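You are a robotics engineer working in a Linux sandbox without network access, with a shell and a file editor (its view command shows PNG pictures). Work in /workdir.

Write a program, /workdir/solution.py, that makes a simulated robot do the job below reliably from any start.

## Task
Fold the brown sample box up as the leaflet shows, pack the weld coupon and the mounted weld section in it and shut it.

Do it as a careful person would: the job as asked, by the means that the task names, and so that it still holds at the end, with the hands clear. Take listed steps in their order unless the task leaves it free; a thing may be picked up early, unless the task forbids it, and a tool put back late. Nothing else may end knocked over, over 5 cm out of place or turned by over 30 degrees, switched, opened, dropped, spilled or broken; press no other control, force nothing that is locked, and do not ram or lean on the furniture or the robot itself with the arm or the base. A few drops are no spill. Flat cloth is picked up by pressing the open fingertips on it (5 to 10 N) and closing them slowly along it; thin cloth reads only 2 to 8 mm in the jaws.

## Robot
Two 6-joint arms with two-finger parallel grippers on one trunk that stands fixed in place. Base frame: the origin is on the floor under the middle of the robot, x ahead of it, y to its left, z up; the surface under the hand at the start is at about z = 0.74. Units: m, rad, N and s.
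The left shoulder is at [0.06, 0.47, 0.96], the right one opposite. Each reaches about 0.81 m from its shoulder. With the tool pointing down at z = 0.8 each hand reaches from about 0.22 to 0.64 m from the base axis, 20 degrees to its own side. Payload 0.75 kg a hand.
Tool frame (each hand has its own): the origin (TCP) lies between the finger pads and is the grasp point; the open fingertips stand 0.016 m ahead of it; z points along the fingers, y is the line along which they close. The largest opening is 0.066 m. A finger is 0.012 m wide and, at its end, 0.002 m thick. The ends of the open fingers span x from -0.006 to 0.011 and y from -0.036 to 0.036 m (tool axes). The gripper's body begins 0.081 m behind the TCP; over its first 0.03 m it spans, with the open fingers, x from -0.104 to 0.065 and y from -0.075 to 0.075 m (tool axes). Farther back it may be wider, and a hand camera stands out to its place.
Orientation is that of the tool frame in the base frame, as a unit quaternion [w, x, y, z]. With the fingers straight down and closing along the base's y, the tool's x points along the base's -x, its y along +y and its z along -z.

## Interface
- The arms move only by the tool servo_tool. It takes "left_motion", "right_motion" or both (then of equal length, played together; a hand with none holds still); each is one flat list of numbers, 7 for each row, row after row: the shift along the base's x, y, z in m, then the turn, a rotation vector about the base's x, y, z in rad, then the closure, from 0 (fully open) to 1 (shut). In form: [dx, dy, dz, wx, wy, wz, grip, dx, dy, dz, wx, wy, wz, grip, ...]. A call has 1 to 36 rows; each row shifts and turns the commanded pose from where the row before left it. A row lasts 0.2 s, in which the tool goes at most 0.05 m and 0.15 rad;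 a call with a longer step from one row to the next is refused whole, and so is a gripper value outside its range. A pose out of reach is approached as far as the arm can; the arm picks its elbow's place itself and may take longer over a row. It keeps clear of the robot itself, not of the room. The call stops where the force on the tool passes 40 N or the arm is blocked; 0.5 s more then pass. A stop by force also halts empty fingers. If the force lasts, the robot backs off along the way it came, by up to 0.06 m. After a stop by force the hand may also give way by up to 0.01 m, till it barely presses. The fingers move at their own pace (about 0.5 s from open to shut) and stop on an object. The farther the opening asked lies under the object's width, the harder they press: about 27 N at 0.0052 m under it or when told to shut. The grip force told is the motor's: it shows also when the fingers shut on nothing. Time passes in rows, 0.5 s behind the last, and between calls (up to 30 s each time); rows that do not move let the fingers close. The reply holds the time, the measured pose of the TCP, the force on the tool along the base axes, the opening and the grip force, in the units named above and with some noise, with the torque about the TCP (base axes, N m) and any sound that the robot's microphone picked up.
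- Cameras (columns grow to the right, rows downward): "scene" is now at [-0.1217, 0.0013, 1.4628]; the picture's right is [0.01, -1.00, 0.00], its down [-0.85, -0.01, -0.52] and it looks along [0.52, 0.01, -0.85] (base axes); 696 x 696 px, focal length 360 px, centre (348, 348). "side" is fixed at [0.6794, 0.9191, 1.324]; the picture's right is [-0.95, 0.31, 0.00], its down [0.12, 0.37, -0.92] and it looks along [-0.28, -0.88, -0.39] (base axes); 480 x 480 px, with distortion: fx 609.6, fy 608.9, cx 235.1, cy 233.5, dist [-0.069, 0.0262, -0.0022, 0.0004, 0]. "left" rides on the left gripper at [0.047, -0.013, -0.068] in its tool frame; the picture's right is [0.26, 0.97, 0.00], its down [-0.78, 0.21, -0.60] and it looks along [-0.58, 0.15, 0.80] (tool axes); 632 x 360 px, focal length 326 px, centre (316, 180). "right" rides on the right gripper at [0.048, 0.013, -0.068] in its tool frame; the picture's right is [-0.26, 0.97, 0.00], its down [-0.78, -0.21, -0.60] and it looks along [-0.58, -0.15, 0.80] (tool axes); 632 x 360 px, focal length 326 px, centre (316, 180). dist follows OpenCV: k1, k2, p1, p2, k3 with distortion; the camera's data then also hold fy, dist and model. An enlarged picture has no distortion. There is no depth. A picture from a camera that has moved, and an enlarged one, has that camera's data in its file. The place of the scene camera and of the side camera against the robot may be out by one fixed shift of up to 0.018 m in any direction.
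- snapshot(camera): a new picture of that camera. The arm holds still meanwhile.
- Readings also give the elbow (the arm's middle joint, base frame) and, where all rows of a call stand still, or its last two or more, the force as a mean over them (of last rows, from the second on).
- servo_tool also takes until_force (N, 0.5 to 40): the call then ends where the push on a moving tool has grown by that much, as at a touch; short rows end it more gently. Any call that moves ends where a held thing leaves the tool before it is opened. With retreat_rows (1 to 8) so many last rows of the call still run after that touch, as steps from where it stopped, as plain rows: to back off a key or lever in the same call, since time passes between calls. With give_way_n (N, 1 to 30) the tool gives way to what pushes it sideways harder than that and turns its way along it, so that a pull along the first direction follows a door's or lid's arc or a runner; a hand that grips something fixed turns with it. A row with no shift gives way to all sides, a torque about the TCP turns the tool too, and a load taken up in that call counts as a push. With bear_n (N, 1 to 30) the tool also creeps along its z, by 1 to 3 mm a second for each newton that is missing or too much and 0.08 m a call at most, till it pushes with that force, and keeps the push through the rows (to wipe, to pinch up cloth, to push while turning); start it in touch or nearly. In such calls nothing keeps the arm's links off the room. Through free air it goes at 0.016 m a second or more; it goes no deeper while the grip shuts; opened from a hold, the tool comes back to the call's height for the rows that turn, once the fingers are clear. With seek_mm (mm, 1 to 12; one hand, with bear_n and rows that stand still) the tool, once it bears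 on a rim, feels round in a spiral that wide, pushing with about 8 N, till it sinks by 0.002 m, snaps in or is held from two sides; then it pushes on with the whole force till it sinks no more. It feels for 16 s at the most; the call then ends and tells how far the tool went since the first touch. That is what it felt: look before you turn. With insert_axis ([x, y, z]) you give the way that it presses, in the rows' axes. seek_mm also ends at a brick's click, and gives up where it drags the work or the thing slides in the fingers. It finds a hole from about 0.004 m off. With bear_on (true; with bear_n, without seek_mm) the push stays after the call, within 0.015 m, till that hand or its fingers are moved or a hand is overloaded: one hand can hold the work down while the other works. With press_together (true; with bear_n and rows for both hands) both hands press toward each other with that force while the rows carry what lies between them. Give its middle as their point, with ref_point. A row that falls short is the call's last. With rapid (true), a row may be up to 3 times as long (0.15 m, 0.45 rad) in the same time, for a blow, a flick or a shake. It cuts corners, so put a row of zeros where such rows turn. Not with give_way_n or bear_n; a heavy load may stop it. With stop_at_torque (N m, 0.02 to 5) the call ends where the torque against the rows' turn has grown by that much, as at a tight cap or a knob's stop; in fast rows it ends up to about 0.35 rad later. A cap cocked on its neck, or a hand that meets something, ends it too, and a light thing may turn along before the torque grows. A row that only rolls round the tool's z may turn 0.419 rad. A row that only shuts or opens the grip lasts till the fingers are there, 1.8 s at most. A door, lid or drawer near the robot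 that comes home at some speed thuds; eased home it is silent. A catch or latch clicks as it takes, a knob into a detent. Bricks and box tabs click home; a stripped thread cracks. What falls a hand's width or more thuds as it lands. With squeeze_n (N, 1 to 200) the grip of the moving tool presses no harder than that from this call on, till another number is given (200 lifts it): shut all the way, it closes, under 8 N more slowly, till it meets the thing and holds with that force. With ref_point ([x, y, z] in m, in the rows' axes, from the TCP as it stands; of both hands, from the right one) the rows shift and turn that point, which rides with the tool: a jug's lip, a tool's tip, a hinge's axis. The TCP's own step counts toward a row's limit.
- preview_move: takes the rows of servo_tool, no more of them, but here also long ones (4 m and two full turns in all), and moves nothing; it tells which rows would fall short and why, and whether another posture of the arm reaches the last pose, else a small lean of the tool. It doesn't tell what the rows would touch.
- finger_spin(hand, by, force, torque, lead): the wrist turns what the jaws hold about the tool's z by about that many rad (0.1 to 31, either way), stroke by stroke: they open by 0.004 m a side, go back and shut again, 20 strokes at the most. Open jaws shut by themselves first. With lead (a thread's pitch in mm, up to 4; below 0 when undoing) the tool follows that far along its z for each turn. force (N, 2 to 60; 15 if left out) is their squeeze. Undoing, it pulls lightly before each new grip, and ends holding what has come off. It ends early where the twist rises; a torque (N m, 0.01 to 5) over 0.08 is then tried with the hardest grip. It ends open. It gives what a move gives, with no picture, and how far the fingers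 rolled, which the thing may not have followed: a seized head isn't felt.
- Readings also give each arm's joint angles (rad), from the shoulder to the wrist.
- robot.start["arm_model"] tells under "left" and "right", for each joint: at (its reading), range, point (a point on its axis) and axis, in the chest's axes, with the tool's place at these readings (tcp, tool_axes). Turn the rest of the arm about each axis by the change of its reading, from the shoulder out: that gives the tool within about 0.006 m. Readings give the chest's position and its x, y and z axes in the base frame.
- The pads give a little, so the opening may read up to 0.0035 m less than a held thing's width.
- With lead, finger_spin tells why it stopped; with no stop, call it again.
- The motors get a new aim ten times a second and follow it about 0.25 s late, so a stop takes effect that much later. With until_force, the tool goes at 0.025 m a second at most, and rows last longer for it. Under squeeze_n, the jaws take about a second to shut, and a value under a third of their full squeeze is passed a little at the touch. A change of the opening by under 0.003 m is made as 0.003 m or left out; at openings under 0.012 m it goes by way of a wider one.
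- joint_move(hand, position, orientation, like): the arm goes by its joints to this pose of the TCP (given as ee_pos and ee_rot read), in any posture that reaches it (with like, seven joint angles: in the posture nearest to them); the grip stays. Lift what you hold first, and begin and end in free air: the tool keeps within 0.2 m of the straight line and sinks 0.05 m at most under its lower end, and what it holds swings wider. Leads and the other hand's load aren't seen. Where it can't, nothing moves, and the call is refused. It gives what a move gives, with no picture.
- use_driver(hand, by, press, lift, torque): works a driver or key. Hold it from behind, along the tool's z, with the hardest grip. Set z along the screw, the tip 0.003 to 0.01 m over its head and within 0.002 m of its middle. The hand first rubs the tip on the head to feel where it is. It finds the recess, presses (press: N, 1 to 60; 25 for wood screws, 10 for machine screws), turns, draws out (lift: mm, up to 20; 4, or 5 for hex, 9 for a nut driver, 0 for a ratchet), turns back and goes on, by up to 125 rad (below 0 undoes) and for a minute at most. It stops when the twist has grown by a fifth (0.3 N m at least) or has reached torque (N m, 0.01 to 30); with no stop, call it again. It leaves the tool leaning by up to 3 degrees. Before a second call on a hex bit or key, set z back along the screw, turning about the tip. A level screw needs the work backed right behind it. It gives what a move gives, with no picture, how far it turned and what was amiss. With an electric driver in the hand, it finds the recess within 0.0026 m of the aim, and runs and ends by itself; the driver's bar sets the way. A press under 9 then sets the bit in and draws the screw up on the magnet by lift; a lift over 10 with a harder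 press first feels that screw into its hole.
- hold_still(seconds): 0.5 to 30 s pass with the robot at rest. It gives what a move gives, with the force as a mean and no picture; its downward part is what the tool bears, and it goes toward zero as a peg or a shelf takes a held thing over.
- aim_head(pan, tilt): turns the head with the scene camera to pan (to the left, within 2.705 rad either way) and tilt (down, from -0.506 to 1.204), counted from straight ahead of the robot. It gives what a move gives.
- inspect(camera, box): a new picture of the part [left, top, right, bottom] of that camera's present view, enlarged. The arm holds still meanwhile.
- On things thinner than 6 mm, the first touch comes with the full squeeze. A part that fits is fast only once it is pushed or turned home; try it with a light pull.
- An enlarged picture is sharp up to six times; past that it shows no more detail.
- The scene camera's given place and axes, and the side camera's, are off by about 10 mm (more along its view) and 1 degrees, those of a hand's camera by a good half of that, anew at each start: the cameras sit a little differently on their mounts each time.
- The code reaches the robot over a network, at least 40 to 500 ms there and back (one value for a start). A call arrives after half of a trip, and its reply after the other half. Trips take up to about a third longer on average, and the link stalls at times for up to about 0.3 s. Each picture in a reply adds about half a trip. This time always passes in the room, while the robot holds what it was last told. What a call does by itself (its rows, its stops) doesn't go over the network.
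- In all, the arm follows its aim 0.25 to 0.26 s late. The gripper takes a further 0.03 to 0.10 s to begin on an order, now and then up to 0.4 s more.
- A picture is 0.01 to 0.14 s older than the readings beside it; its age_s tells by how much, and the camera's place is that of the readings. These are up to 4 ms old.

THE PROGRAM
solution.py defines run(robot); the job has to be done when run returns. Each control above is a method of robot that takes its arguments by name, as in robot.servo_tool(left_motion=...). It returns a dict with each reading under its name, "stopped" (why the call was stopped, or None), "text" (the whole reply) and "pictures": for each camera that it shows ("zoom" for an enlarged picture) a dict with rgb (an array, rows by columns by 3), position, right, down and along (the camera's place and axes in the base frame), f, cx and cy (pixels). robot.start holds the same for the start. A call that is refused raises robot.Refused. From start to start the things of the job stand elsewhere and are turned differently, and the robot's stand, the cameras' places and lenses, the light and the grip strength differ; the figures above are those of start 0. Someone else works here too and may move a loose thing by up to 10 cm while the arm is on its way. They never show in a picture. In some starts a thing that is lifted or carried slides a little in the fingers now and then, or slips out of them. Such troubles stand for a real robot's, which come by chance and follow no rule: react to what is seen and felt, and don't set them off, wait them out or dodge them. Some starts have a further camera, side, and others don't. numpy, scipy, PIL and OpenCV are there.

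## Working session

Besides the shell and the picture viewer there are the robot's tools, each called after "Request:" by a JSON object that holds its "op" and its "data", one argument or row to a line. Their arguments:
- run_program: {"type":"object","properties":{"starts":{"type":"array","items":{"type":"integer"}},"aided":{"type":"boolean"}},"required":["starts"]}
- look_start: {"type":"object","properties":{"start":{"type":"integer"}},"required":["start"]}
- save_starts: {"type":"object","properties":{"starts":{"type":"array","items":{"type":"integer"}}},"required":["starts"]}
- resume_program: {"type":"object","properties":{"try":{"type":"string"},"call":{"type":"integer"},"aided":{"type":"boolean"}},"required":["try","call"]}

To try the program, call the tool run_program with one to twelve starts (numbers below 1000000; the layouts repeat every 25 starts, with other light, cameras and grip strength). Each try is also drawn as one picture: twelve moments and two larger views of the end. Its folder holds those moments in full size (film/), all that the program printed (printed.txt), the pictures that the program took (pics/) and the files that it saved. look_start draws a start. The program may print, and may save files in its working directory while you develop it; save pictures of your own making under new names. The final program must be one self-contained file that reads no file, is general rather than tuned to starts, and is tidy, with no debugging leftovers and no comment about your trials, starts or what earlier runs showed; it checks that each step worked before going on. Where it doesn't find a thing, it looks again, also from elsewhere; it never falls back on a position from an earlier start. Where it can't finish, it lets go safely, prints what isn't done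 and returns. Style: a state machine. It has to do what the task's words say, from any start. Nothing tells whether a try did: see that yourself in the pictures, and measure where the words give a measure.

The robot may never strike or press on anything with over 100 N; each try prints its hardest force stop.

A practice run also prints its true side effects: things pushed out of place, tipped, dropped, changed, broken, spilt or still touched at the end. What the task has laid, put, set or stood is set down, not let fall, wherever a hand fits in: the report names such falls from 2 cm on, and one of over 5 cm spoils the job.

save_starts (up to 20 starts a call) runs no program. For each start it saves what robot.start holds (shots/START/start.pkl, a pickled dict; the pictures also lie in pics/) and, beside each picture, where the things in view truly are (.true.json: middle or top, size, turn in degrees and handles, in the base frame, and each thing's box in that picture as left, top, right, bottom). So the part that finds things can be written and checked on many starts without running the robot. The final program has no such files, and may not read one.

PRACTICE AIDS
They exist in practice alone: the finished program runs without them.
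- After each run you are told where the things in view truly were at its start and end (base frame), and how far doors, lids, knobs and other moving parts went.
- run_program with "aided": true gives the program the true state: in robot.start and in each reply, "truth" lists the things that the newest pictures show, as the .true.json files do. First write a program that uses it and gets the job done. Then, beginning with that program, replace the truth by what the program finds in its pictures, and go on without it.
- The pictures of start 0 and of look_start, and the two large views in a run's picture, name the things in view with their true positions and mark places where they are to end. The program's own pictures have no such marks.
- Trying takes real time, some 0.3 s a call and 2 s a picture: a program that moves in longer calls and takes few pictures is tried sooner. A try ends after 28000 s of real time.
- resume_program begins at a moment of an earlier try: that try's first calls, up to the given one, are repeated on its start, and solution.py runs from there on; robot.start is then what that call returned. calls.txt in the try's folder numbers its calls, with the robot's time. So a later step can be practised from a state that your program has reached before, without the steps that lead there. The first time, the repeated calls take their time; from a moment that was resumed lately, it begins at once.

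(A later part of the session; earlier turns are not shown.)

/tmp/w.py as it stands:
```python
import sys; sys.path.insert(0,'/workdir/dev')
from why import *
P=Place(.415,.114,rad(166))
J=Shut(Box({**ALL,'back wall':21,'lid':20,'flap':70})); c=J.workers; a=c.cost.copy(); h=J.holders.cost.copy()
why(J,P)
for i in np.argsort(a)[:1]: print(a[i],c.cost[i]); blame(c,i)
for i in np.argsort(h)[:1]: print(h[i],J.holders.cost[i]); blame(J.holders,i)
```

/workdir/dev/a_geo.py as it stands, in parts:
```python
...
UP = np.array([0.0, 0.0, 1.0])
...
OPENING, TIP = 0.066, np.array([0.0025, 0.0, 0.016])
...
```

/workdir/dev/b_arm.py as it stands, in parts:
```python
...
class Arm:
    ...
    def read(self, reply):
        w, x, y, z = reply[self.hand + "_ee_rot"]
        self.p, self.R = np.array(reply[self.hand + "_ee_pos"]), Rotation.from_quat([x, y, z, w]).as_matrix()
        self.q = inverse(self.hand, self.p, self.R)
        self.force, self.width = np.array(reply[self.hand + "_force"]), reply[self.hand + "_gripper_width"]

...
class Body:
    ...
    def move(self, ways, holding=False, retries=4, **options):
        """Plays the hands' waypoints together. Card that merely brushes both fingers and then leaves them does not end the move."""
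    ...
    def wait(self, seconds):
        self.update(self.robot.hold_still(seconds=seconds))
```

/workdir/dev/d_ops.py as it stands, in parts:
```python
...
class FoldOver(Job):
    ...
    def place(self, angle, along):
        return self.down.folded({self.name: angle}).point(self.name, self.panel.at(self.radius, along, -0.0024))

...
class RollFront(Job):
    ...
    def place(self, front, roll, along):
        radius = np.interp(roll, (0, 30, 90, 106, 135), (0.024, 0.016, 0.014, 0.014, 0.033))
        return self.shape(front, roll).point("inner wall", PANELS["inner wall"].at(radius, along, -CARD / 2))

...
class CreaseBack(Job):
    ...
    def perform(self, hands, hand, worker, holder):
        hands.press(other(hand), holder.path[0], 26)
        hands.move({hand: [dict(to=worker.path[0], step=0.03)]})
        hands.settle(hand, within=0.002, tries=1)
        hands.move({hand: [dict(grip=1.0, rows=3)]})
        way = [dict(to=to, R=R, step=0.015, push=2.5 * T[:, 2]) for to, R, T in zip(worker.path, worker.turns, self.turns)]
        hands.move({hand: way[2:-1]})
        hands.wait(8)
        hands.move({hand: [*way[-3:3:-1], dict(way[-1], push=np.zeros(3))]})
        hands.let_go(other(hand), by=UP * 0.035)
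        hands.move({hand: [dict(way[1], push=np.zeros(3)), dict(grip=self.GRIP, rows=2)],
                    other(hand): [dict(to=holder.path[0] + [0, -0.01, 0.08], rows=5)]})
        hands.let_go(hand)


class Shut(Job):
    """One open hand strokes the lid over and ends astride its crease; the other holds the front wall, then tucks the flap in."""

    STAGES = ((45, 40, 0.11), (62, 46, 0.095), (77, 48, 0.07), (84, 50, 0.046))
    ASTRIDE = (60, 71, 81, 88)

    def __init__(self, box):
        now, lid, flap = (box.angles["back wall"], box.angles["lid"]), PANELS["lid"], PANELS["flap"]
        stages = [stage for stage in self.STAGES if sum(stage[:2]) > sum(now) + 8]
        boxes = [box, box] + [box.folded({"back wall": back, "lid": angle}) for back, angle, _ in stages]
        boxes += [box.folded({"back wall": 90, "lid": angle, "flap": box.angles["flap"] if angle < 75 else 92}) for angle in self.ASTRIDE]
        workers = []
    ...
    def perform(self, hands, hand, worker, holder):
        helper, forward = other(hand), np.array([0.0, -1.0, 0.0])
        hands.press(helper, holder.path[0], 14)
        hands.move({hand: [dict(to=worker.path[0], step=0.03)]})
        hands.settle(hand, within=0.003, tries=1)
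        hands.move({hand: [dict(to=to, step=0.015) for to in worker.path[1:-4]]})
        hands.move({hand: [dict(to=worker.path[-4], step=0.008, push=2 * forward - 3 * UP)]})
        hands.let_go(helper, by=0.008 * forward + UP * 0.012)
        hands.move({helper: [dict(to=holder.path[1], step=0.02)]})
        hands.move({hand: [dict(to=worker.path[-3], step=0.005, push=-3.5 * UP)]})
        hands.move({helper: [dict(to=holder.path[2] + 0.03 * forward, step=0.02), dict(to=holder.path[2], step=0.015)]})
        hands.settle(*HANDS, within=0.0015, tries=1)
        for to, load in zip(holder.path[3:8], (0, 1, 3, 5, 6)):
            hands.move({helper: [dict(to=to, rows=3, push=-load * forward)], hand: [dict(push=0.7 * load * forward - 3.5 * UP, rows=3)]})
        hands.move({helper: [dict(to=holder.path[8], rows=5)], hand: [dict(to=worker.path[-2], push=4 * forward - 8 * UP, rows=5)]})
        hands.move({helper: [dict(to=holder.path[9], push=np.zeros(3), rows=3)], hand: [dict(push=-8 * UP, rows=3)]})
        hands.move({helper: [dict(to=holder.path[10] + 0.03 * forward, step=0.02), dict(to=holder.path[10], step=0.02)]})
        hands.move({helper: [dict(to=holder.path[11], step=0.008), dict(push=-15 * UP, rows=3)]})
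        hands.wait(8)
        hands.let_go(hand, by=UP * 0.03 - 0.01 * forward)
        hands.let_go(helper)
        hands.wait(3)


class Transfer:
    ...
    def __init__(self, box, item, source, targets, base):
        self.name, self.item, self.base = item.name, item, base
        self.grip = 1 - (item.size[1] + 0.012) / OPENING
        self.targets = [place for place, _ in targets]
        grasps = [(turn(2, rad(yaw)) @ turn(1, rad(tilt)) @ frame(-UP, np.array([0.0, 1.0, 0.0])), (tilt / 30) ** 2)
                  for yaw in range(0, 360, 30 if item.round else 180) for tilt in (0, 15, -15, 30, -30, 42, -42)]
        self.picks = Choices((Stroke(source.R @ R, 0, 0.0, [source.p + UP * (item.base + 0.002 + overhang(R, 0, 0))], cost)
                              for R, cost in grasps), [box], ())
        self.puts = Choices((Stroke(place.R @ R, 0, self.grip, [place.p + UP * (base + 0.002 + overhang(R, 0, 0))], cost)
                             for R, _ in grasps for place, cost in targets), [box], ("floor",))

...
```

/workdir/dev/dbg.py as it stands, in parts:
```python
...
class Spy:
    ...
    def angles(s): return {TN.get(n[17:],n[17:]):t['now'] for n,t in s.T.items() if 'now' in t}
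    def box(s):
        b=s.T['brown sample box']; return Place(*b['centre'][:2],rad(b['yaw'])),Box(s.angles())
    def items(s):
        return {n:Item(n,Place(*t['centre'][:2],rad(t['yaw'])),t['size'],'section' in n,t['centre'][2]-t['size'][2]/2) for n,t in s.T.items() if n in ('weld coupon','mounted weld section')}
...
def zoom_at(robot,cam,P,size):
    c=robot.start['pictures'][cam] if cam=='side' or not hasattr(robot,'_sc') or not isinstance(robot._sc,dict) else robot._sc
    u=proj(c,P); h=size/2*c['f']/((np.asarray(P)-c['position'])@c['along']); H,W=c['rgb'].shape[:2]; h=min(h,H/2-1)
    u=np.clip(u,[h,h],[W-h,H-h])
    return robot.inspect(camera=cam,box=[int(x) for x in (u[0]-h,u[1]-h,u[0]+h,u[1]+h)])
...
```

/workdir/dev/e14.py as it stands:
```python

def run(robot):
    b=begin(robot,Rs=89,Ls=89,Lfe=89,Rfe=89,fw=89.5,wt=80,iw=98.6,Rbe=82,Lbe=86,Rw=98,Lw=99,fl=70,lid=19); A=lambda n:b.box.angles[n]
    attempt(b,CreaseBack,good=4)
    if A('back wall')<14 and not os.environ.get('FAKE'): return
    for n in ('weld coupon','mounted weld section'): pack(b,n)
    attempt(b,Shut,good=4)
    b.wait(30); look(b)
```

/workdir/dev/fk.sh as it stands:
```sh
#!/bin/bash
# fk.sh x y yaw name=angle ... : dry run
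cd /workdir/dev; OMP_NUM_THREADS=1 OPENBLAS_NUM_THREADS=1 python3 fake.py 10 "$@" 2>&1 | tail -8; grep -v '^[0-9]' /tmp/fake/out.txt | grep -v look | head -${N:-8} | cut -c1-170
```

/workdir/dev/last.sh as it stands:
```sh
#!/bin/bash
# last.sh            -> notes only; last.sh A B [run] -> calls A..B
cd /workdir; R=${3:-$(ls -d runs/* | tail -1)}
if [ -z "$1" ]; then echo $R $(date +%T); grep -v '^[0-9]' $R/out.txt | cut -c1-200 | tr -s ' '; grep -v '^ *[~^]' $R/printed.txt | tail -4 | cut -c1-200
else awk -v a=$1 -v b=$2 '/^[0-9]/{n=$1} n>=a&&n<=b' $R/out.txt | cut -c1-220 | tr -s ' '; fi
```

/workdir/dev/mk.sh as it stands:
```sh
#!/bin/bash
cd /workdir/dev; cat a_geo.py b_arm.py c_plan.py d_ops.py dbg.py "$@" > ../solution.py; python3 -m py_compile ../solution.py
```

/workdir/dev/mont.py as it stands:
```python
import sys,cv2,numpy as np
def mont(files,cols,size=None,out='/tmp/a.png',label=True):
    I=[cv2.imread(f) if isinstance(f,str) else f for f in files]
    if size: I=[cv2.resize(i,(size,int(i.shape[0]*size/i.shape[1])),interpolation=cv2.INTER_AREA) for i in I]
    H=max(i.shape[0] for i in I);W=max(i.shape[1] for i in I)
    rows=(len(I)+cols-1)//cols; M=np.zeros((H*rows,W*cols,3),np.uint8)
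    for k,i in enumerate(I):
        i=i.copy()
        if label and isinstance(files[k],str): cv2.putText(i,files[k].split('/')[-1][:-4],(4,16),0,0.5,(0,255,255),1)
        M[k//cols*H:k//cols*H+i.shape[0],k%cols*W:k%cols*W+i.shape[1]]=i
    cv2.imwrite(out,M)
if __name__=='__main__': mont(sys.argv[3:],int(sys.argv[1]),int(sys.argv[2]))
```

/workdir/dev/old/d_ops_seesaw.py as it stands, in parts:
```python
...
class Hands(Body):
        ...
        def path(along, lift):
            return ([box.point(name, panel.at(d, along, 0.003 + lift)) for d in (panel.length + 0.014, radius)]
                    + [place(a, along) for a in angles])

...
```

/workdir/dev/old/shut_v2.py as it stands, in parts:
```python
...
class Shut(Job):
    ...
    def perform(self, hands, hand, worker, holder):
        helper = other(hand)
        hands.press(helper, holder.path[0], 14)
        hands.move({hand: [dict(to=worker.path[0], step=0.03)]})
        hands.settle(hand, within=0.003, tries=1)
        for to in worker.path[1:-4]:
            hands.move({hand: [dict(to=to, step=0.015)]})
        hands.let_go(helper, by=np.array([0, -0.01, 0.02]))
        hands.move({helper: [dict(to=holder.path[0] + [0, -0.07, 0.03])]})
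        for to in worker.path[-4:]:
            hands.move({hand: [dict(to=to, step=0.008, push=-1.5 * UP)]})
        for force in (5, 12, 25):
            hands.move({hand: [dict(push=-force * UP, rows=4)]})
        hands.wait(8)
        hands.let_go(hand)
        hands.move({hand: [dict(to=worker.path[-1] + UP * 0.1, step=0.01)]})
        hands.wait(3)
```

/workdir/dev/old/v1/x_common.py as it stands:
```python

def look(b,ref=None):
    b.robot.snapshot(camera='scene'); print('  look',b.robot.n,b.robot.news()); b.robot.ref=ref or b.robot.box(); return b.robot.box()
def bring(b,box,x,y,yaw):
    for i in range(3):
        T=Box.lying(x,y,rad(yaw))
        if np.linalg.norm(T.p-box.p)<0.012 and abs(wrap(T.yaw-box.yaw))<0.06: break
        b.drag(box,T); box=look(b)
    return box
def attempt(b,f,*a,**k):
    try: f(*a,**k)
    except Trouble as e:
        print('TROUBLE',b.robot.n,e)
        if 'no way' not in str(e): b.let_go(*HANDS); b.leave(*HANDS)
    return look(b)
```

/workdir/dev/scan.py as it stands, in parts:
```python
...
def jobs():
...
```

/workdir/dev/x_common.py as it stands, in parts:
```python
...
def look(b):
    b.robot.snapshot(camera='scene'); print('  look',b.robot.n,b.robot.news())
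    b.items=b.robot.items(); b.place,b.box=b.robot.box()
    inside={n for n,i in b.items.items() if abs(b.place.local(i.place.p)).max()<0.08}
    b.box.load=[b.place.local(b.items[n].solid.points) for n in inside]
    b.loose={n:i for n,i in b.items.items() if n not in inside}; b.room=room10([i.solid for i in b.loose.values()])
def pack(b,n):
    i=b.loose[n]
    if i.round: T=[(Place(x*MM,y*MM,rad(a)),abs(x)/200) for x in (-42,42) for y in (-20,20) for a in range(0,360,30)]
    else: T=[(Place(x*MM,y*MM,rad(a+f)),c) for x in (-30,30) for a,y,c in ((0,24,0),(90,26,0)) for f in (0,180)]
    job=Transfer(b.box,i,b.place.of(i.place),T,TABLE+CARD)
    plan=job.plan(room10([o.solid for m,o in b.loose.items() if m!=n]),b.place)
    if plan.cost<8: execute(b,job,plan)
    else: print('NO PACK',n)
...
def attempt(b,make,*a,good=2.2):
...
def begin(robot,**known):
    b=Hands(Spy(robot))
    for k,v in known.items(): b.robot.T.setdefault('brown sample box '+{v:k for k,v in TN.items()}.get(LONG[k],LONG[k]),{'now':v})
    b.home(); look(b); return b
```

Request:
{"op": "resume_program", "data": {
  "try": "035_start10",
  "call": 462,
  "aided": true
}}

```text
start 10: the program ran to its end; ended at 1247 s after 81 calls; force stops 0; side effects: sb coupon was dropped, not set down; picture: runs/040_start10/film.png
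truly, at the start (base frame, m): brown sample box middle [0.433, -0.084, 0.741], turned 180.0 degrees; weld coupon middle [0.434, 0.28, 0.749], turned 43.0 degrees; brown sample box inside top [0.433, -0.085, 0.743], turned 180.0 degrees; mounted weld section middle [0.581, 0.296, 0.749], turned -99.0 degrees; brown sample box right side middle [0.317, -0.084, 0.741], turned to 0.0 degrees (shut 90.0, open 0.0); brown sample box right back ear middle [0.318, -0.189, 0.741], turned to 0.0 degrees (shut 90.0, open 0.0); brown sample box right front ear middle [0.318, 0.024, 0.741], turned to -0.0 degrees (shut 90.0, open 0.0); brown sample box back wall middle [0.433, -0.19, 0.741], turned to -0.0 degrees (shut 90.0, open 0.0); brown sample box front wall middle [0.433, 0.022, 0.741], turned to -0.0 degrees (shut 90.0, open 0.0); brown sample box wall top middle [0.433, 0.049, 0.741], turned to -0.0 degrees (shut 90.0, open 0.0); brown sample box inner wall middle [0.433, 0.076, 0.741], turned to 0.0 degrees (shut 90.0, open 0.0); brown sample box right lid wing middle [0.328, -0.293, 0.741], turned to 0.0 degrees (shut 90.0, open 0.0); brown sample box left side middle [0.549, -0.084, 0.741], turned to 0.0 degrees (shut 90.0, open 0.0); brown sample box lid middle [0.433, -0.29, 0.741], turned to 0.0 degrees (shut 90.0, open 0.0); brown sample box left back ear middle [0.549, -0.189, 0.741], turned to 0.0 degrees (shut 90.0, open 0.0); brown sample box left front ear middle [0.549, 0.024, 0.741], turned to -0.0 degrees (shut 90.0, open 0.0)
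truly, at the end (base frame, m): brown sample box middle [0.431, 0.21, 0.741], turned 171.0 degrees; weld coupon middle [0.492, 0.163, 0.752], turned -97.0 degrees; brown sample box inside top [0.431, 0.208, 0.743], turned 171.0 degrees; mounted weld section middle [0.384, 0.161, 0.752], turned -161.0 degrees; brown sample box wall top middle [0.443, 0.287, 0.789], turned to 91.4 degrees (shut 90.0, open 0.0); brown sample box right side middle [0.341, 0.224, 0.766], turned to 91.6 degrees (shut 90.0, open 0.0); brown sample box front wall middle [0.444, 0.291, 0.766], turned to 89.4 degrees (shut 90.0, open 0.0); brown sample box inner wall middle [0.443, 0.284, 0.766], turned to 87.8 degrees (shut 90.0, open 0.0); brown sample box right lid wing middle [0.325, 0.081, 0.846], turned to 97.9 degrees (shut 90.0, open 0.0); brown sample box right back ear middle [0.356, 0.141, 0.765], turned to 87.5 degrees (shut 90.0, open 0.0); brown sample box lid flap middle [0.403, 0.031, 0.917], turned to 67.5 degrees (shut 90.0, open 0.0); brown sample box left side middle [0.521, 0.196, 0.766], turned to 91.6 degrees (shut 90.0, open 0.0); brown sample box lid middle [0.406, 0.054, 0.834], turned to 31.0 degrees (shut 90.0, open 0.0); brown sample box back wall middle [0.415, 0.109, 0.754], turned to 31.3 degrees (shut 90.0, open 0.0)
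truly, parts that move: brown sample box right side turns from 90 (shut) to 0 (open) degrees: 0 at the start, 0 to 91.6 on the way, 91.6 at the end; brown sample box right back ear turns from 90 (shut) to 0 (open) degrees: 0 at the start, 0 to 129.8 on the way, 87.5 at the end; brown sample box right front ear turns from 90 (shut) to 0 (open) degrees: -0 at the start, -0 to -0 on the way, -0 at the end; brown sample box back wall turns from 90 (shut) to 0 (open) degrees: -0 at the start, -2 to 70.2 on the way, 31.3 at the end; brown sample box front wall turns from 90 (shut) to 0 (open) degrees: -0 at the start, -0 to 90.7 on the way, 89.4 at the end; brown sample box wall top turns from 90 (shut) to 0 (open) degrees: -0 at the start, -0 to 93.2 on the way, 91.4 at the end; brown sample box inner wall turns from 90 (shut) to 0 (open) degrees: 0 at the start, 0 to 98.6 on the way, 87.8 at the end; brown sample box right lid wing turns from 90 (shut) to 0 (open) degrees: 0 at the start, 0 to 108.5 on the way, 97.9 at the end
```

```bash
cd /workdir; ./dev/last.sh 0 300 | grep -v "touch\|travel\|home" | sed -n '/Shut/,$p' | cut -c1-220
```

```text
 do 60 Shut 0.0 r dir-60 tilt38 q[30 21 119 57 46 -7] | l dir60 tilt52 q[-18 52 75 -45 86 61] |
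65 press l[0 -73 54] e[0 1 0] F[4 1 23] wt=82.3 iw=96.7 
66 perform r[1 271 101] e[1 -1 0] F[-1 -1 2] wt=89.4 iw=89.8 
67 perform r[-7 50 122] e[-7 -7 37] F[3 12 24] wt=92.0 iw=87.1 Rs=91.6 Rw=104.1 lid=62.7 Lw=104.9 Ls=91.6 Rbe=112.3 Lbe=112.1 bw=64.5 box=(413,124,165.0,0) 
68 perform r[-16 28 120] e[-16 -3 37] F[6 26 26] wt=93.0 Rw=106.1 lid=61.8 Lw=106.4 Rbe=125.0 Lbe=124.5 bw=68.2 box=(425,137,167.0,0) 
69 let_go l[-3 -104 54] e[4 -5 -10] F[-3 -1 -9] iw=85.9 Rw=108.5 Lw=108.6 Rbe=129.8 Lbe=129.4 bw=70.2 box=(425,151,168.0,1) 
70 perform l[1 -137 57] e[1 -2 -5] F[-7 -1 -5] fw=89.4 Rw=98.4 lid=57.2 Lw=99.4 Rbe=88.6 Lbe=88.6 bw=60.6 box=(430,185,167.0,1) 
71 perform r[-2 29 75] e[-2 -1 5] F[0 4 9] lid=62.3 
72 perform l[-5 -129 101] e[-5 -34 -3] F[-2 -12 1] wt=91.6 fw=90.7 iw=87.5 Rbe=89.9 Lbe=89.9 bw=61.8 box=(437,194,167.0,19) 
73 settle l[-7 -126 105] e[-7 -31 1] F[6 -21 6] | r[-9 34 69] e[-9 3 -1] F[-2 11 12] Rbe=92.4 Lbe=92.4 box=(438,193,166.0,21) 
74 perform l[-10 -129 93] e[-10 -46 11] F[-4 -1 -5] | r[-12 35 72] e[-12 4 2] F[4 6 2] fw=89.4 lid=60.3 Rbe=88.7 Lbe=88.7 bw=63.5 box=(441,188,167.0,16) stopped in row 3 (left hand): the arm was blocked; the commanded po
TROUBLE 74 stopped in row 3 (left hand): the arm was blocked; the commanded pose is now the measured one
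75 let_go r[-13 37 83] e[-1 2 -9] F[-1 -1 -4] | l[-10 -129 118] e[0 -1 4] F[-1 -1 -5] lid=47.5 bw=64.6 box=(435,197,169.0,22) 
76 leave r[-13 38 112] e[-1 3 -8] F[-1 1 -4] | l[-10 -129 125] e[0 0 5] F[0 -1 -4] lid=45.5 bw=65.7 box=(432,198,170.0,25) 
 look 79 wt=91.4 iw=87.8 Rs=91.6 lid=31.0 Ls=91.6 Rbe=87.5 Lbe=88.8 bw=31.3 box=(431,210,171.0,0)
80 _run_code 
 look 81 
```

```bash
cd /workdir; ./dev/last.sh 0 300 | grep -v "travel\|home" | sed -n '/do .* Transfer weld/,/Shut/p' | cut -c1-160 | head -24; cd dev; python - <<'EOF'
s=open('d_ops.py').read()
s=s.replace("STAGES = ((45, 40, 0.11), (62, 46, 0.095), (77, 48, 0.07), (84, 50, 0.046))","STAGES = ((43, 40, 0.11), (43, 42, 0.046), (59, 43, 0.046), (74, 44, 0.046), (87, 46, 0.047))")
s=s.replace("""        hands.move({hand: [dict(to=to, step=0.015) for to in worker.path[1:-4]]})
""","""        for to in worker.path[1:-4]:
            hands.move({hand: [dict(to=to, step=0.015)]})
""")
open('d_ops.py','w').write(s)
EOF
./mk.sh x_common.py e14.py; python /tmp/w.py | grep -v step | head -7
```

```text
 do 20 Transfer weld coupon 0.0 l dir0 tilt0 q[-27 34 103 0 43 -70] |
22 perform l[29 -166 5] e[3 -1 0] F[-1 1 2] 
23 settle l[30 -167 2] e[4 -2 -4] F[5 -2 1] 
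24 settle l[28 -165 3] e[3 0 -2] F[4 -1 1] 
25 perform l[27 -165 1] e[2 0 0] F[5 0 2] 
26 perform l[27 -165 2] e[1 0 0] F[2 0 2] w41 
27 perform l[23 -164 103] e[-3 1 1] F[-1 0 -5] w41 
31 settle l[-31 28 103] e[-1 2 -2] F[-5 3 0] 
32 touch l[-30 26 8] e[0 0 -5] F[0 0 1] 
33 settle l[-29 26 8] e[1 0 -5] F[1 -1 1] 
34 touch l[-29 26 6] e[1 0 -1] F[4 -3 2] 
35 touch l[-31 27 3] e[-1 1 -1] F[-1 0 4] box=(420,119,165.0,0) 
36 touch l[-32 27 3] e[-2 1 2] F[1 -1 9] box=(421,119,165.0,0) 
37 perform l[-34 26 4] e[-4 0 1] F[1 -1 2] w53 lid=23.4 Ls=88.6 box=(409,123,165.0,0) 
38 let_go l[-34 26 22] e[0 0 -2] F[-3 2 -3] w53 box=(409,124,165.0,0) 
39 leave l[-34 26 117] e[0 0 -3] F[1 0 -3] w53 
 look 41 lid=23.4 Ls=88.6 box=(409,124,165.0,0)
 do 41 Transfer mounted weld section 0.2 l dir0 tilt0 q[-18 54 61 0 65 -69] |
43 perform l[-121 -210 3] e[1 1 -2] F[-1 0 1] 
44 settle l[-118 -210 1] e[3 0 -4] F[5 0 1] 
45 settle l[-120 -211 2] e[2 0 -3] F[7 0 1] 
46 perform l[-121 -211 2] e[1 0 1] F[5 -1 1] 
47 perform l[-122 -211 2] e[0 0 0] F[0 -1 1] w38 
48 perform l[-124 -210 103] e[-3 0 1] F[0 1 -4] w38 
standing 0.0
workers 228 own 228 box 153 0.0 left 0 inf right 62 0.0
holders 432 own 432 box 428 0.0 left 363 0.0 right 0 inf
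together 63388 0.0012337893585509826
plan 0.025891537385957987
1.361032002765635e-32 1.361032002765635e-32
z [-0.    -0.5   -0.866] y [-0.     0.866 -0.5  ] path [[0.0, 282.0, 89.0], [0.0, 247.0, 89.0], [0.0, 133.0, 143.0], [0.0, 124.0, 80.0], [0.0, 100.0, 88.0], [0.0, 76.0, 90.0], [0.0, 54.0, 86.0], [0.0, 28.0, 84.0], [0.0, 27.0, 71.0], [0.0, 27.0, 61.0], [0.0, 26.0, 55.0]]
```

```bash
cd /workdir; ./dev/last.sh 0 300 | sed -n '/CreaseBack/,/settle l.-29/p' | cut -c1-180 | tail -22; ./dev/last.sh 0 300 | sed -n '/^48 /,/Shut/p' | cut -c1-180
```

```text
13 perform box=(406,86,166.0,57) 
14 perform l[92 -24 73] e[0 -2 2] F[-1 -1 1] Rbe=81.8 Lbe=85.7 bw=24.4 box=(413,115,166.0,25) 
15 let_go r[0 116 44] e[0 1 2] F[-3 -5 -3] lid=20.2 box=(414,113,167.0,24) 
16 perform l[92 -40 28] e[0 0 1] F[0 0 2] w40 | r[-3 107 87] e[-3 1 2] F[-1 0 -3] lid=22.2 bw=23.2 box=(416,116,165.0,0) 
17 let_go l[93 -39 50] e[1 1 2] F[-3 0 -3] w40 
18 leave l[95 -40 120] e[3 0 0] F[2 -1 -4] w40 | r[-2 107 123] e[-2 1 3] F[0 0 -3] fl=67.5 box=(416,114,165.0,0) 
19 travel l[219 -257 274] e[3 -1 0] F[-3 1 1] w40 | r[10 560 277] e[-2 0 3] F[-5 -2 1] 
 look 20 fl=67.5 lid=22.3 Ls=90.2 bw=23.2 box=(416,114,165.0,0)
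 do 20 Transfer weld coupon 0.0 l dir0 tilt0 q[-27 34 103 0 43 -70] |
21 travel l[29 -166 101] e[3 -1 -1] F[5 -2 1] 
22 perform l[29 -166 5] e[3 -1 0] F[-1 1 2] 
23 settle l[30 -167 2] e[4 -2 -4] F[5 -2 1] 
24 settle l[28 -165 3] e[3 0 -2] F[4 -1 1] 
25 perform l[27 -165 1] e[2 0 0] F[5 0 2] 
26 perform l[27 -165 2] e[1 0 0] F[2 0 2] w41 
27 perform l[23 -164 103] e[-3 1 1] F[-1 0 -5] w41 
28 travel l[-34 28 106] e[-4 2 1] F[6 -4 -2] w32 
29 travel l[-35 28 107] e[-5 2 2] F[-1 2 0] box=(419,121,165.0,0) stopped in row 1 (left hand): the held thing left the tool; the commanded pose is now the measured one
30 travel l[-36 29 111] e[-6 3 6] F[7 -5 0] | r[5 554 274] e[0 0 0] F[-1 -1 1] 
31 settle l[-31 28 103] e[-1 2 -2] F[-5 3 0] 
32 touch l[-30 26 8] e[0 0 -5] F[0 0 1] 
33 settle l[-29 26 8] e[1 0 -5] F[1 -1 1] 
48 perform l[-124 -210 103] e[-3 0 1] F[0 1 -4] w38 
49 travel l[40 21 107] e[-2 1 2] F[-7 5 -2] w38 
50 settle l[42 19 105] e[0 -1 0] F[-5 4 -3] w38 
51 touch l[43 19 14] e[1 -1 1] F[-1 1 2] w38 
52 settle l[44 18 10] e[2 -2 -2] F[3 -2 2] w38 
53 touch l[43 18 5] e[1 -2 -2] F[4 -2 1] w38 
54 touch l[42 19 4] e[0 -1 1] F[4 -3 7] w38 box=(409,123,165.0,0) 
55 touch l[41 20 4] e[-1 0 3] F[4 -4 10] w38 
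56 perform l[40 20 4] e[-2 0 0] F[3 -2 3] w52 
57 let_go l[41 20 20] e[1 0 -3] F[-1 1 -3] w52 
58 leave l[41 20 116] e[1 0 -4] F[-1 1 -4] w52 
59 travel l[214 -249 270] e[0 1 -4] F[-5 1 2] w52 
 look 60 box=(409,123,165.0,0)
 do 60 Shut 0.0 r dir-60 tilt38 q[30 21 119 57 46 -7] | l dir60 tilt52 q[-18 52 75 -45 86 61] |
```

Request:
{"op": "resume_program", "data": {
  "try": "040_start10",
  "call": 522,
  "aided": true
}}

```text
start 10: the program ran to its end; ended at 1220 s after 20 calls; force stops 1, the hardest at 40 N; side effects: none; picture: runs/041_start10/film.png
truly, at the start (base frame, m): brown sample box middle [0.433, -0.084, 0.741], turned 180.0 degrees; weld coupon middle [0.434, 0.28, 0.749], turned 43.0 degrees; brown sample box inside top [0.433, -0.085, 0.743], turned 180.0 degrees; mounted weld section middle [0.581, 0.296, 0.749], turned -99.0 degrees; brown sample box right side middle [0.317, -0.084, 0.741], turned to 0.0 degrees (shut 90.0, open 0.0); brown sample box right back ear middle [0.318, -0.189, 0.741], turned to 0.0 degrees (shut 90.0, open 0.0); brown sample box right front ear middle [0.318, 0.024, 0.741], turned to -0.0 degrees (shut 90.0, open 0.0); brown sample box back wall middle [0.433, -0.19, 0.741], turned to -0.0 degrees (shut 90.0, open 0.0); brown sample box front wall middle [0.433, 0.022, 0.741], turned to -0.0 degrees (shut 90.0, open 0.0); brown sample box wall top middle [0.433, 0.049, 0.741], turned to -0.0 degrees (shut 90.0, open 0.0); brown sample box inner wall middle [0.433, 0.076, 0.741], turned to 0.0 degrees (shut 90.0, open 0.0); brown sample box right lid wing middle [0.328, -0.293, 0.741], turned to 0.0 degrees (shut 90.0, open 0.0); brown sample box left side middle [0.549, -0.084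, 0.741], turned to 0.0 degrees (shut 90.0, open 0.0); brown sample box lid middle [0.433, -0.29, 0.741], turned to 0.0 degrees (shut 90.0, open 0.0); brown sample box left back ear middle [0.549, -0.189, 0.741], turned to 0.0 degrees (shut 90.0, open 0.0); brown sample box left front ear middle [0.549, 0.024, 0.741], turned to -0.0 degrees (shut 90.0, open 0.0)
truly, at the end (base frame, m): brown sample box middle [0.381, 0.207, 0.754], turned 179.0 degrees; weld coupon middle [0.428, 0.281, 0.749], turned 40.0 degrees; brown sample box inside top [0.38, 0.205, 0.756], turned 179.0 degrees; mounted weld section middle [0.363, 0.183, 0.762], turned -172.0 degrees; brown sample box wall top middle [0.381, 0.277, 0.815], turned to 80.4 degrees (shut 90.0, open 0.0); brown sample box front wall middle [0.381, 0.284, 0.791], turned to 89.5 degrees (shut 90.0, open 0.0); brown sample box inner wall middle [0.381, 0.277, 0.791], turned to 98.6 degrees (shut 90.0, open 0.0); brown sample box right side middle [0.288, 0.204, 0.778], turned to 88.5 degrees (shut 90.0, open 0.0); brown sample box left side middle [0.473, 0.202, 0.778], turned to 88.7 degrees (shut 90.0, open 0.0); brown sample box right back ear middle [0.314, 0.123, 0.766], turned to 81.6 degrees (shut 90.0, open 0.0); brown sample box lid flap middle [0.378, -0.073, 0.795], turned to 72.5 degrees (shut 90.0, open 0.0); brown sample box left back ear middle [0.445, 0.123, 0.766], turned to 85.4 degrees (shut 90.0, open 0.0); brown sample box back wall middle [0.38, 0.102, 0.743], turned to 13.2 degrees (shut 90.0, open 0.0)
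truly, parts that move: brown sample box right side turns from 90 (shut) to 0 (open) degrees: 0 at the start, 0 to 88.8 on the way, 88.5 at the end; brown sample box right back ear turns from 90 (shut) to 0 (open) degrees: 0 at the start, 0 to 86.7 on the way, 81.6 at the end; brown sample box right front ear turns from 90 (shut) to 0 (open) degrees: -0 at the start, -0 to -0 on the way, -0 at the end; brown sample box back wall turns from 90 (shut) to 0 (open) degrees: -0 at the start, -2 to 56.6 on the way, 13.2 at the end; brown sample box front wall turns from 90 (shut) to 0 (open) degrees: -0 at the start, -0 to 89.5 on the way, 89.5 at the end; brown sample box wall top turns from 90 (shut) to 0 (open) degrees: -0 at the start, -0 to 80.4 on the way, 80.4 at the end; brown sample box inner wall turns from 90 (shut) to 0 (open) degrees: 0 at the start, 0 to 98.6 on the way, 98.6 at the end; brown sample box right lid wing turns from 90 (shut) to 0 (open) degrees: 0 at the start, 0 to 98 on the way, 97.9 at the end
```

```bash
cd /workdir/dev; cat > e14.py <<'EOF'

def run(robot):
    b=begin(robot,Rs=89,Ls=89,Lfe=89,Rfe=89,fw=89.5,wt=80,iw=98.6,Rbe=82,Lbe=86,Rw=98,Lw=99,fl=70,lid=19); A=lambda n:b.box.angles[n]
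    b.robot._sc=b.robot.last['pictures']['scene']
    for n,i in b.items.items(): zoom_at(b.robot,'scene',i.place.p+UP*0.75,0.16)
    attempt(b,CreaseBack,good=4)
    if A('back wall')<14 and not os.environ.get('FAKE'): return
    for n in ('weld coupon','mounted weld section'): pack(b,n)
    attempt(b,Shut,good=4)
    b.wait(30); look(b)
    zoom_at(b.robot,'scene',b.place.p+UP*0.78,0.36)
EOF
./mk.sh x_common.py e14.py;  N=20 ./fk.sh 0.415 0.12 166 right_side=89 left_side=89 front_ear=89 front_wall=89.5 wall_top=80 inner_wall=99 back_ear=85 box_lid=19 lid_wing=98 lid_flap=70 back_wall=20
```

```text
  do 5 CreaseBack  3.0 l dir93 tilt20 q[-36 25 118 -34 33 -84] | r dir-60 tilt30 q[46 51 74 37 46 40] |
  do 25 Transfer weld coupon 0.0 l dir0 tilt0 q[-27 34 103 0 43 -70] |
  do 45 Transfer mounted weld section 0.2 l dir0 tilt0 q[-18 54 61 0 65 -69] |
  do 64 Shut  0.0 r dir-75 tilt30 q[32 17 124 52 33 5] | l dir60 tilt52 q[-18 52 74 -45 85 120] |
```

Request:
{"op": "resume_program", "data": {
  "try": "035_start10",
  "call": 462,
  "aided": true
}}

```text
start 10: the program ran to its end; ended at 1105 s after 23 calls; force stops 0; side effects: none; picture: runs/042_start10/film.png
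truly, at the start (base frame, m): brown sample box middle [0.433, -0.084, 0.741], turned 180.0 degrees; weld coupon middle [0.434, 0.28, 0.749], turned 43.0 degrees; brown sample box inside top [0.433, -0.085, 0.743], turned 180.0 degrees; mounted weld section middle [0.581, 0.296, 0.749], turned -99.0 degrees; brown sample box right side middle [0.317, -0.084, 0.741], turned to 0.0 degrees (shut 90.0, open 0.0); brown sample box right back ear middle [0.318, -0.189, 0.741], turned to 0.0 degrees (shut 90.0, open 0.0); brown sample box right front ear middle [0.318, 0.024, 0.741], turned to -0.0 degrees (shut 90.0, open 0.0); brown sample box back wall middle [0.433, -0.19, 0.741], turned to -0.0 degrees (shut 90.0, open 0.0); brown sample box front wall middle [0.433, 0.022, 0.741], turned to -0.0 degrees (shut 90.0, open 0.0); brown sample box wall top middle [0.433, 0.049, 0.741], turned to -0.0 degrees (shut 90.0, open 0.0); brown sample box inner wall middle [0.433, 0.076, 0.741], turned to 0.0 degrees (shut 90.0, open 0.0); brown sample box right lid wing middle [0.328, -0.293, 0.741], turned to 0.0 degrees (shut 90.0, open 0.0); brown sample box left side middle [0.549, -0.084, 0.741], turned to 0.0 degrees (shut 90.0, open 0.0); brown sample box lid middle [0.433, -0.29, 0.741], turned to 0.0 degrees (shut 90.0, open 0.0); brown sample box left back ear middle [0.549, -0.189, 0.741], turned to 0.0 degrees (shut 90.0, open 0.0); brown sample box left front ear middle [0.549, 0.024, 0.741], turned to -0.0 degrees (shut 90.0, open 0.0)
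truly, at the end (base frame, m): brown sample box middle [0.391, 0.138, 0.741], turned 172.0 degrees; weld coupon middle [0.434, 0.28, 0.749], turned 43.0 degrees; brown sample box inside top [0.39, 0.136, 0.743], turned 172.0 degrees; mounted weld section middle [0.581, 0.296, 0.749], turned -99.0 degrees; brown sample box wall top middle [0.401, 0.215, 0.79], turned to 80.4 degrees (shut 90.0, open 0.0); brown sample box front wall middle [0.402, 0.219, 0.766], turned to 89.5 degrees (shut 90.0, open 0.0); brown sample box inner wall middle [0.401, 0.211, 0.767], turned to 98.6 degrees (shut 90.0, open 0.0); brown sample box lid flap middle [0.354, -0.123, 0.836], turned to 70.1 degrees (shut 90.0, open 0.0); brown sample box right side middle [0.299, 0.15, 0.766], turned to 88.6 degrees (shut 90.0, open 0.0); brown sample box right back ear middle [0.314, 0.065, 0.766], turned to 82.1 degrees (shut 90.0, open 0.0); brown sample box right lid wing middle [0.28, -0.041, 0.799], turned to 98.0 degrees (shut 90.0, open 0.0); brown sample box left side middle [0.481, 0.125, 0.766], turned to 90.2 degrees (shut 90.0, open 0.0)
truly, parts that move: brown sample box right side turns from 90 (shut) to 0 (open) degrees: 0 at the start, 0 to 88.7 on the way, 88.6 at the end; brown sample box right back ear turns from 90 (shut) to 0 (open) degrees: 0 at the start, 0 to 82.1 on the way, 82.1 at the end; brown sample box right front ear turns from 90 (shut) to 0 (open) degrees: -0 at the start, -0 to 89.6 on the way, 89.6 at the end; brown sample box back wall turns from 90 (shut) to 0 (open) degrees: -0 at the start, -2 to 6.1 on the way, 6.1 at the end; brown sample box front wall turns from 90 (shut) to 0 (open) degrees: -0 at the start, -0 to 89.5 on the way, 89.5 at the end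; brown sample box wall top turns from 90 (shut) to 0 (open) degrees: -0 at the start, -0 to 80.4 on the way, 80.4 at the end; brown sample box inner wall turns from 90 (shut) to 0 (open) degrees: 0 at the start, 0 to 98.6 on the way, 98.6 at the end; brown sample box right lid wing turns from 90 (shut) to 0 (open) degrees: 0 at the start, 0 to 98 on the way, 98 at the end
```

```bash
cd /workdir; ./dev/last.sh 0 300 | grep -v "touch\|travel\|home" | sed -n '/Shut/,$p' | cut -c1-220; ls runs/042_start10/pics | grep png
```

```text
523_scene.png
525_scene.png
526_zoom.png
527_zoom.png
546_scene.png
```

```bash
cd /workdir; ./dev/last.sh 0 300 | cut -c1-220; head -3 runs/042_start10/calls.txt; tail -25 runs/042_start10/calls.txt | cut -c1-100 | head -5; ls runs/041_start10/pics runs/040_start10/pics | grep png; python dev/mont.py 2 500 runs/042_start10/pics/526_zoom.png runs/042_start10/pics/527_zoom.png
```

```text
1 travel l[265 422 273] e[-3 2 -1] F[-2 1 -4] | r[267 -422 275] e[0 -1 1] F[-3 0 0] fl=70.1 wt=80.4 fw=89.5 iw=98.6 Rs=88.7 Rw=98.0 lid=19.2 Lw=99.1 Ls=89 Lfe=89 Rfe=89 Rbe=82 Lbe=86 box=(415,120,166.0,0) 
 look 2 fl=70.1 wt=80.4 fw=89.5 iw=98.6 Rs=88.7 Rw=98.0 lid=19.2 Lw=99.1 Ls=89 Lfe=89 Rfe=89 Rbe=82 Lbe=86 box=(415,120,166.0,0)
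 do 4 CreaseBack 3.0 l dir94 tilt20 q[-37 24 119 -35 33 -84] | r dir-60 tilt30 q[46 51 74 37 46 40] |
5 travel l[95 -40 127] e[2 0 0] F[3 -1 1] w40 | r[0 117 108] e[0 1 3] F[3 6 1] Ls=90.3 bw=-2.0 
6 touch r[1 118 15] e[1 2 2] F[1 4 2] 
7 settle r[2 117 11] e[2 1 -2] F[2 6 2] 
8 touch r[0 115 9] e[0 -1 2] F[3 5 3] 
9 touch r[-1 113 8] e[-1 -3 4] F[2 5 5] bw=-0.0 box=(416,122,166.0,0) 
10 press r[-2 113 7] e[-2 -3 -1] F[-3 -6 30] 
11 perform l[96 -40 26] e[4 0 -1] F[-1 0 3] w40 
12 settle l[96 -42 26] e[4 -2 -2] F[4 -2 2] w40 
13 perform l[95 -41 26] e[3 -1 -2] F[3 -1 1] lid=20.1 box=(415,123,166.0,0) 
14 perform l[94 28 114] e[2 -5 -2] F[0 0 0] bw=3.9 box=(415,123,166.0,4) stopped in row 10 (left hand): the held thing left the tool; the commanded pose is now the measured one
15 perform l[92 38 121] e[0 4 5] F[4 -6 0] | r[-2 113 7] e[-2 -3 -1] F[-5 -11 17] 
16 perform box=(415,122,166.0,4) 
17 perform l[88 -22 70] e[-4 -1 -1] F[-5 4 -2] 
18 let_go r[0 114 41] e[1 1 -1] F[-1 -1 -4] bw=5.5 box=(415,122,166.0,0) 
19 perform l[91 -42 25] e[-2 -2 -2] F[-1 2 2] w40 | r[-2 104 86] e[-2 -2 1] F[0 0 -3] lid=21.2 box=(391,138,172.0,0) 
20 let_go l[91 -41 42] e[1 0 -3] F[0 1 -4] w40 
21 leave l[92 -42 116] e[2 0 -4] F[1 0 -4] w40 | r[-2 103 123] e[-2 -3 3] F[0 0 -3] 
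22 travel l[216 -258 271] e[1 -2 -3] F[-2 0 1] w40 | r[12 558 276] e[-1 -2 2] F[-3 -2 1] 
 look 23 lid=21.2 Ls=90.2 bw=6.1 box=(391,138,172.0,0)
1 3.5 s servo_tool
2 5.4 s servo_tool
3 5.7 s snapshot
461 1058.6 s servo_tool
462 1058.8 s snapshot
463 1060.0 s servo_tool
464 1060.2 s snapshot
465 1060.6 s inspect
523_scene.png
525_scene.png
543_scene.png
564_scene.png
583_scene.png
602_scene.png
604_scene.png
586_scene.png
588_scene.png
606_scene.png
```

View /tmp/a.png

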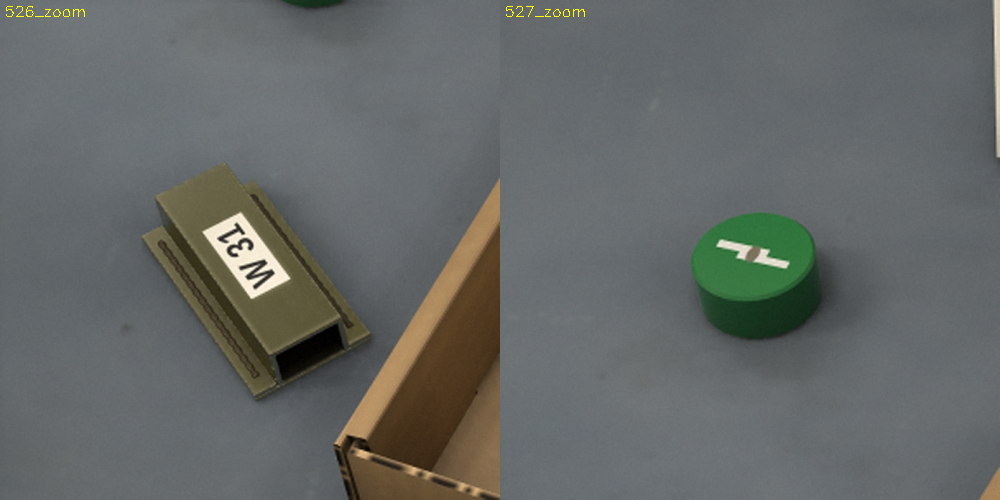

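```bash
cd /workdir/dev
python - <<'EOF'
s=open('d_ops.py').read()
s=s.replace("        hands.move({hand: way[2:-1]})\n        hands.wait(8)","        hands.move({hand: way[2:-1]}, holding=True)\n        hands.wait(8)")
s=s.replace("hands.move({hand: [*way[-3:3:-1], dict(way[-1], push=np.zeros(3))]})","hands.move({hand: [*way[-3:3:-1], dict(way[-1], push=np.zeros(3))]}, holding=True)")
s=s.replace("self.grip = 1 - (item.size[1] + 0.012) / OPENING","self.grip = 0.2 if item.round else 0.36")
s=s.replace("(item.base + 0.002 + overhang","(item.base + 0.006 + overhang").replace("(base + 0.002 + overhang","(base + 0.006 + overhang")
open('d_ops.py','w').write(s)
s=open('e14.py').read()
s=s.replace("    b.robot._sc=b.robot.last['pictures']['scene']\n    for n,i in b.items.items(): zoom_at(b.robot,'scene',i.place.p+UP*0.75,0.16)\n","    b.robot._sc=b.robot.last['pictures']['scene']\n")
s=s.replace("    attempt(b,CreaseBack,good=4)","    for k in range(3):\n        if A('back wall')<14: attempt(b,CreaseBack,good=4)")
s=s.replace("    for n in ('weld coupon','mounted weld section'): pack(b,n)","    for n in ('weld coupon','mounted weld section')*2:\n        if n in b.loose: pack(b,n)")
open('e14.py','w').write(s)
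EOF
./mk.sh x_common.py e14.py;  N=20 ./fk.sh 0.415 0.12 166 right_side=89 left_side=89 front_ear=89 front_wall=89.5 wall_top=80 inner_wall=99 back_ear=85 box_lid=19 lid_wing=98 lid_flap=70 back_wall=20
```

```text
  do 3 Transfer weld coupon 0.0 l dir0 tilt0 q[-27 33 103 0 44 -70] |
  do 24 Transfer mounted weld section 0.2 l dir0 tilt0 q[-18 54 61 0 65 -69] |
  do 44 Transfer weld coupon 0.0 l dir0 tilt0 q[-27 33 103 0 44 -70] |
  do 65 Transfer mounted weld section 0.2 l dir0 tilt0 q[-18 54 61 0 65 -69] |
  do 85 Shut  0.0 r dir-75 tilt30 q[32 17 124 52 33 5] | l dir60 tilt52 q[-18 52 74 -45 85 120] |
```

Request:
{"op": "resume_program", "data": {
  "try": "035_start10",
  "call": 462,
  "aided": true
}}

```text
start 10: the program ran to its end; ended at 1252 s after 88 calls; force stops 0; side effects: none; picture: runs/043_start10/film.png
truly, at the start (base frame, m): brown sample box middle [0.433, -0.084, 0.741], turned 180.0 degrees; weld coupon middle [0.434, 0.28, 0.749], turned 43.0 degrees; brown sample box inside top [0.433, -0.085, 0.743], turned 180.0 degrees; mounted weld section middle [0.581, 0.296, 0.749], turned -99.0 degrees; brown sample box right side middle [0.317, -0.084, 0.741], turned to 0.0 degrees (shut 90.0, open 0.0); brown sample box right back ear middle [0.318, -0.189, 0.741], turned to 0.0 degrees (shut 90.0, open 0.0); brown sample box right front ear middle [0.318, 0.024, 0.741], turned to -0.0 degrees (shut 90.0, open 0.0); brown sample box back wall middle [0.433, -0.19, 0.741], turned to -0.0 degrees (shut 90.0, open 0.0); brown sample box front wall middle [0.433, 0.022, 0.741], turned to -0.0 degrees (shut 90.0, open 0.0); brown sample box wall top middle [0.433, 0.049, 0.741], turned to -0.0 degrees (shut 90.0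, open 0.0); brown sample box inner wall middle [0.433, 0.076, 0.741], turned to 0.0 degrees (shut 90.0, open 0.0); brown sample box right lid wing middle [0.328, -0.293, 0.741], turned to 0.0 degrees (shut 90.0, open 0.0); brown sample box left side middle [0.549, -0.084, 0.741], turned to 0.0 degrees (shut 90.0, open 0.0); brown sample box lid middle [0.433, -0.29, 0.741], turned to 0.0 degrees (shut 90.0, open 0.0); brown sample box left back ear middle [0.549, -0.189, 0.741], turned to 0.0 degrees (shut 90.0, open 0.0); brown sample box left front ear middle [0.549, 0.024, 0.741], turned to -0.0 degrees (shut 90.0, open 0.0)
truly, at the end (base frame, m): brown sample box middle [0.417, 0.277, 0.741], turned 173.0 degrees; weld coupon middle [0.441, 0.215, 0.752], turned -5.0 degrees; brown sample box inside top [0.417, 0.276, 0.743], turned 173.0 degrees; mounted weld section middle [0.368, 0.223, 0.752], turned -160.0 degrees; brown sample box wall top middle [0.427, 0.355, 0.79], turned to 86.4 degrees (shut 90.0, open 0.0); brown sample box right side middle [0.326, 0.289, 0.766], turned to 89.3 degrees (shut 90.0, open 0.0); brown sample box right lid wing middle [0.318, 0.175, 0.858], turned to 97.9 degrees (shut 90.0, open 0.0); brown sample box front wall middle [0.428, 0.359, 0.766], turned to 89.4 degrees (shut 90.0, open 0.0); brown sample box inner wall middle [0.427, 0.351, 0.766], turned to 92.7 degrees (shut 90.0, open 0.0); brown sample box lid flap middle [0.4, 0.148, 0.935], turned to 72.5 degrees (shut 90.0, open 0.0); brown sample box right back ear middle [0.342, 0.206, 0.766], turned to 86.0 degrees (shut 90.0, open 0.0); brown sample box lid middle [0.4, 0.147, 0.851], turned to 31.3 degrees (shut 90.0, open 0.0); brown sample box left lid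 wing middle [0.485, 0.153, 0.858], turned to 99.0 degrees (shut 90.0, open 0.0); brown sample box back wall middle [0.404, 0.18, 0.759], turned to 46.2 degrees (shut 90.0, open 0.0); brown sample box left side middle [0.508, 0.266, 0.766], turned to 90.2 degrees (shut 90.0, open 0.0); brown sample box left back ear middle [0.47, 0.19, 0.765], turned to 86.8 degrees (shut 90.0, open 0.0)
truly, parts that move: brown sample box right side turns from 90 (shut) to 0 (open) degrees: 0 at the start, 0 to 89.4 on the way, 89.3 at the end; brown sample box right back ear turns from 90 (shut) to 0 (open) degrees: 0 at the start, 0 to 90.2 on the way, 86 at the end; brown sample box right front ear turns from 90 (shut) to 0 (open) degrees: -0 at the start, -0 to -0 on the way, -0 at the end; brown sample box back wall turns from 90 (shut) to 0 (open) degrees: -0 at the start, -2 to 90.7 on the way, 46.2 at the end; brown sample box front wall turns from 90 (shut) to 0 (open) degrees: -0 at the start, -0 to 90.7 on the way, 89.4 at the end; brown sample box wall top turns from 90 (shut) to 0 (open) degrees: -0 at the start, -0 to 91.6 on the way, 86.4 at the end; brown sample box inner wall turns from 90 (shut) to 0 (open) degrees: 0 at the start, 0 to 98.6 on the way, 92.7 at the end; brown sample box right lid wing turns from 90 (shut) to 0 (open) degrees: 0 at the start, 0 to 98 on the way, 97.9 at the end
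```

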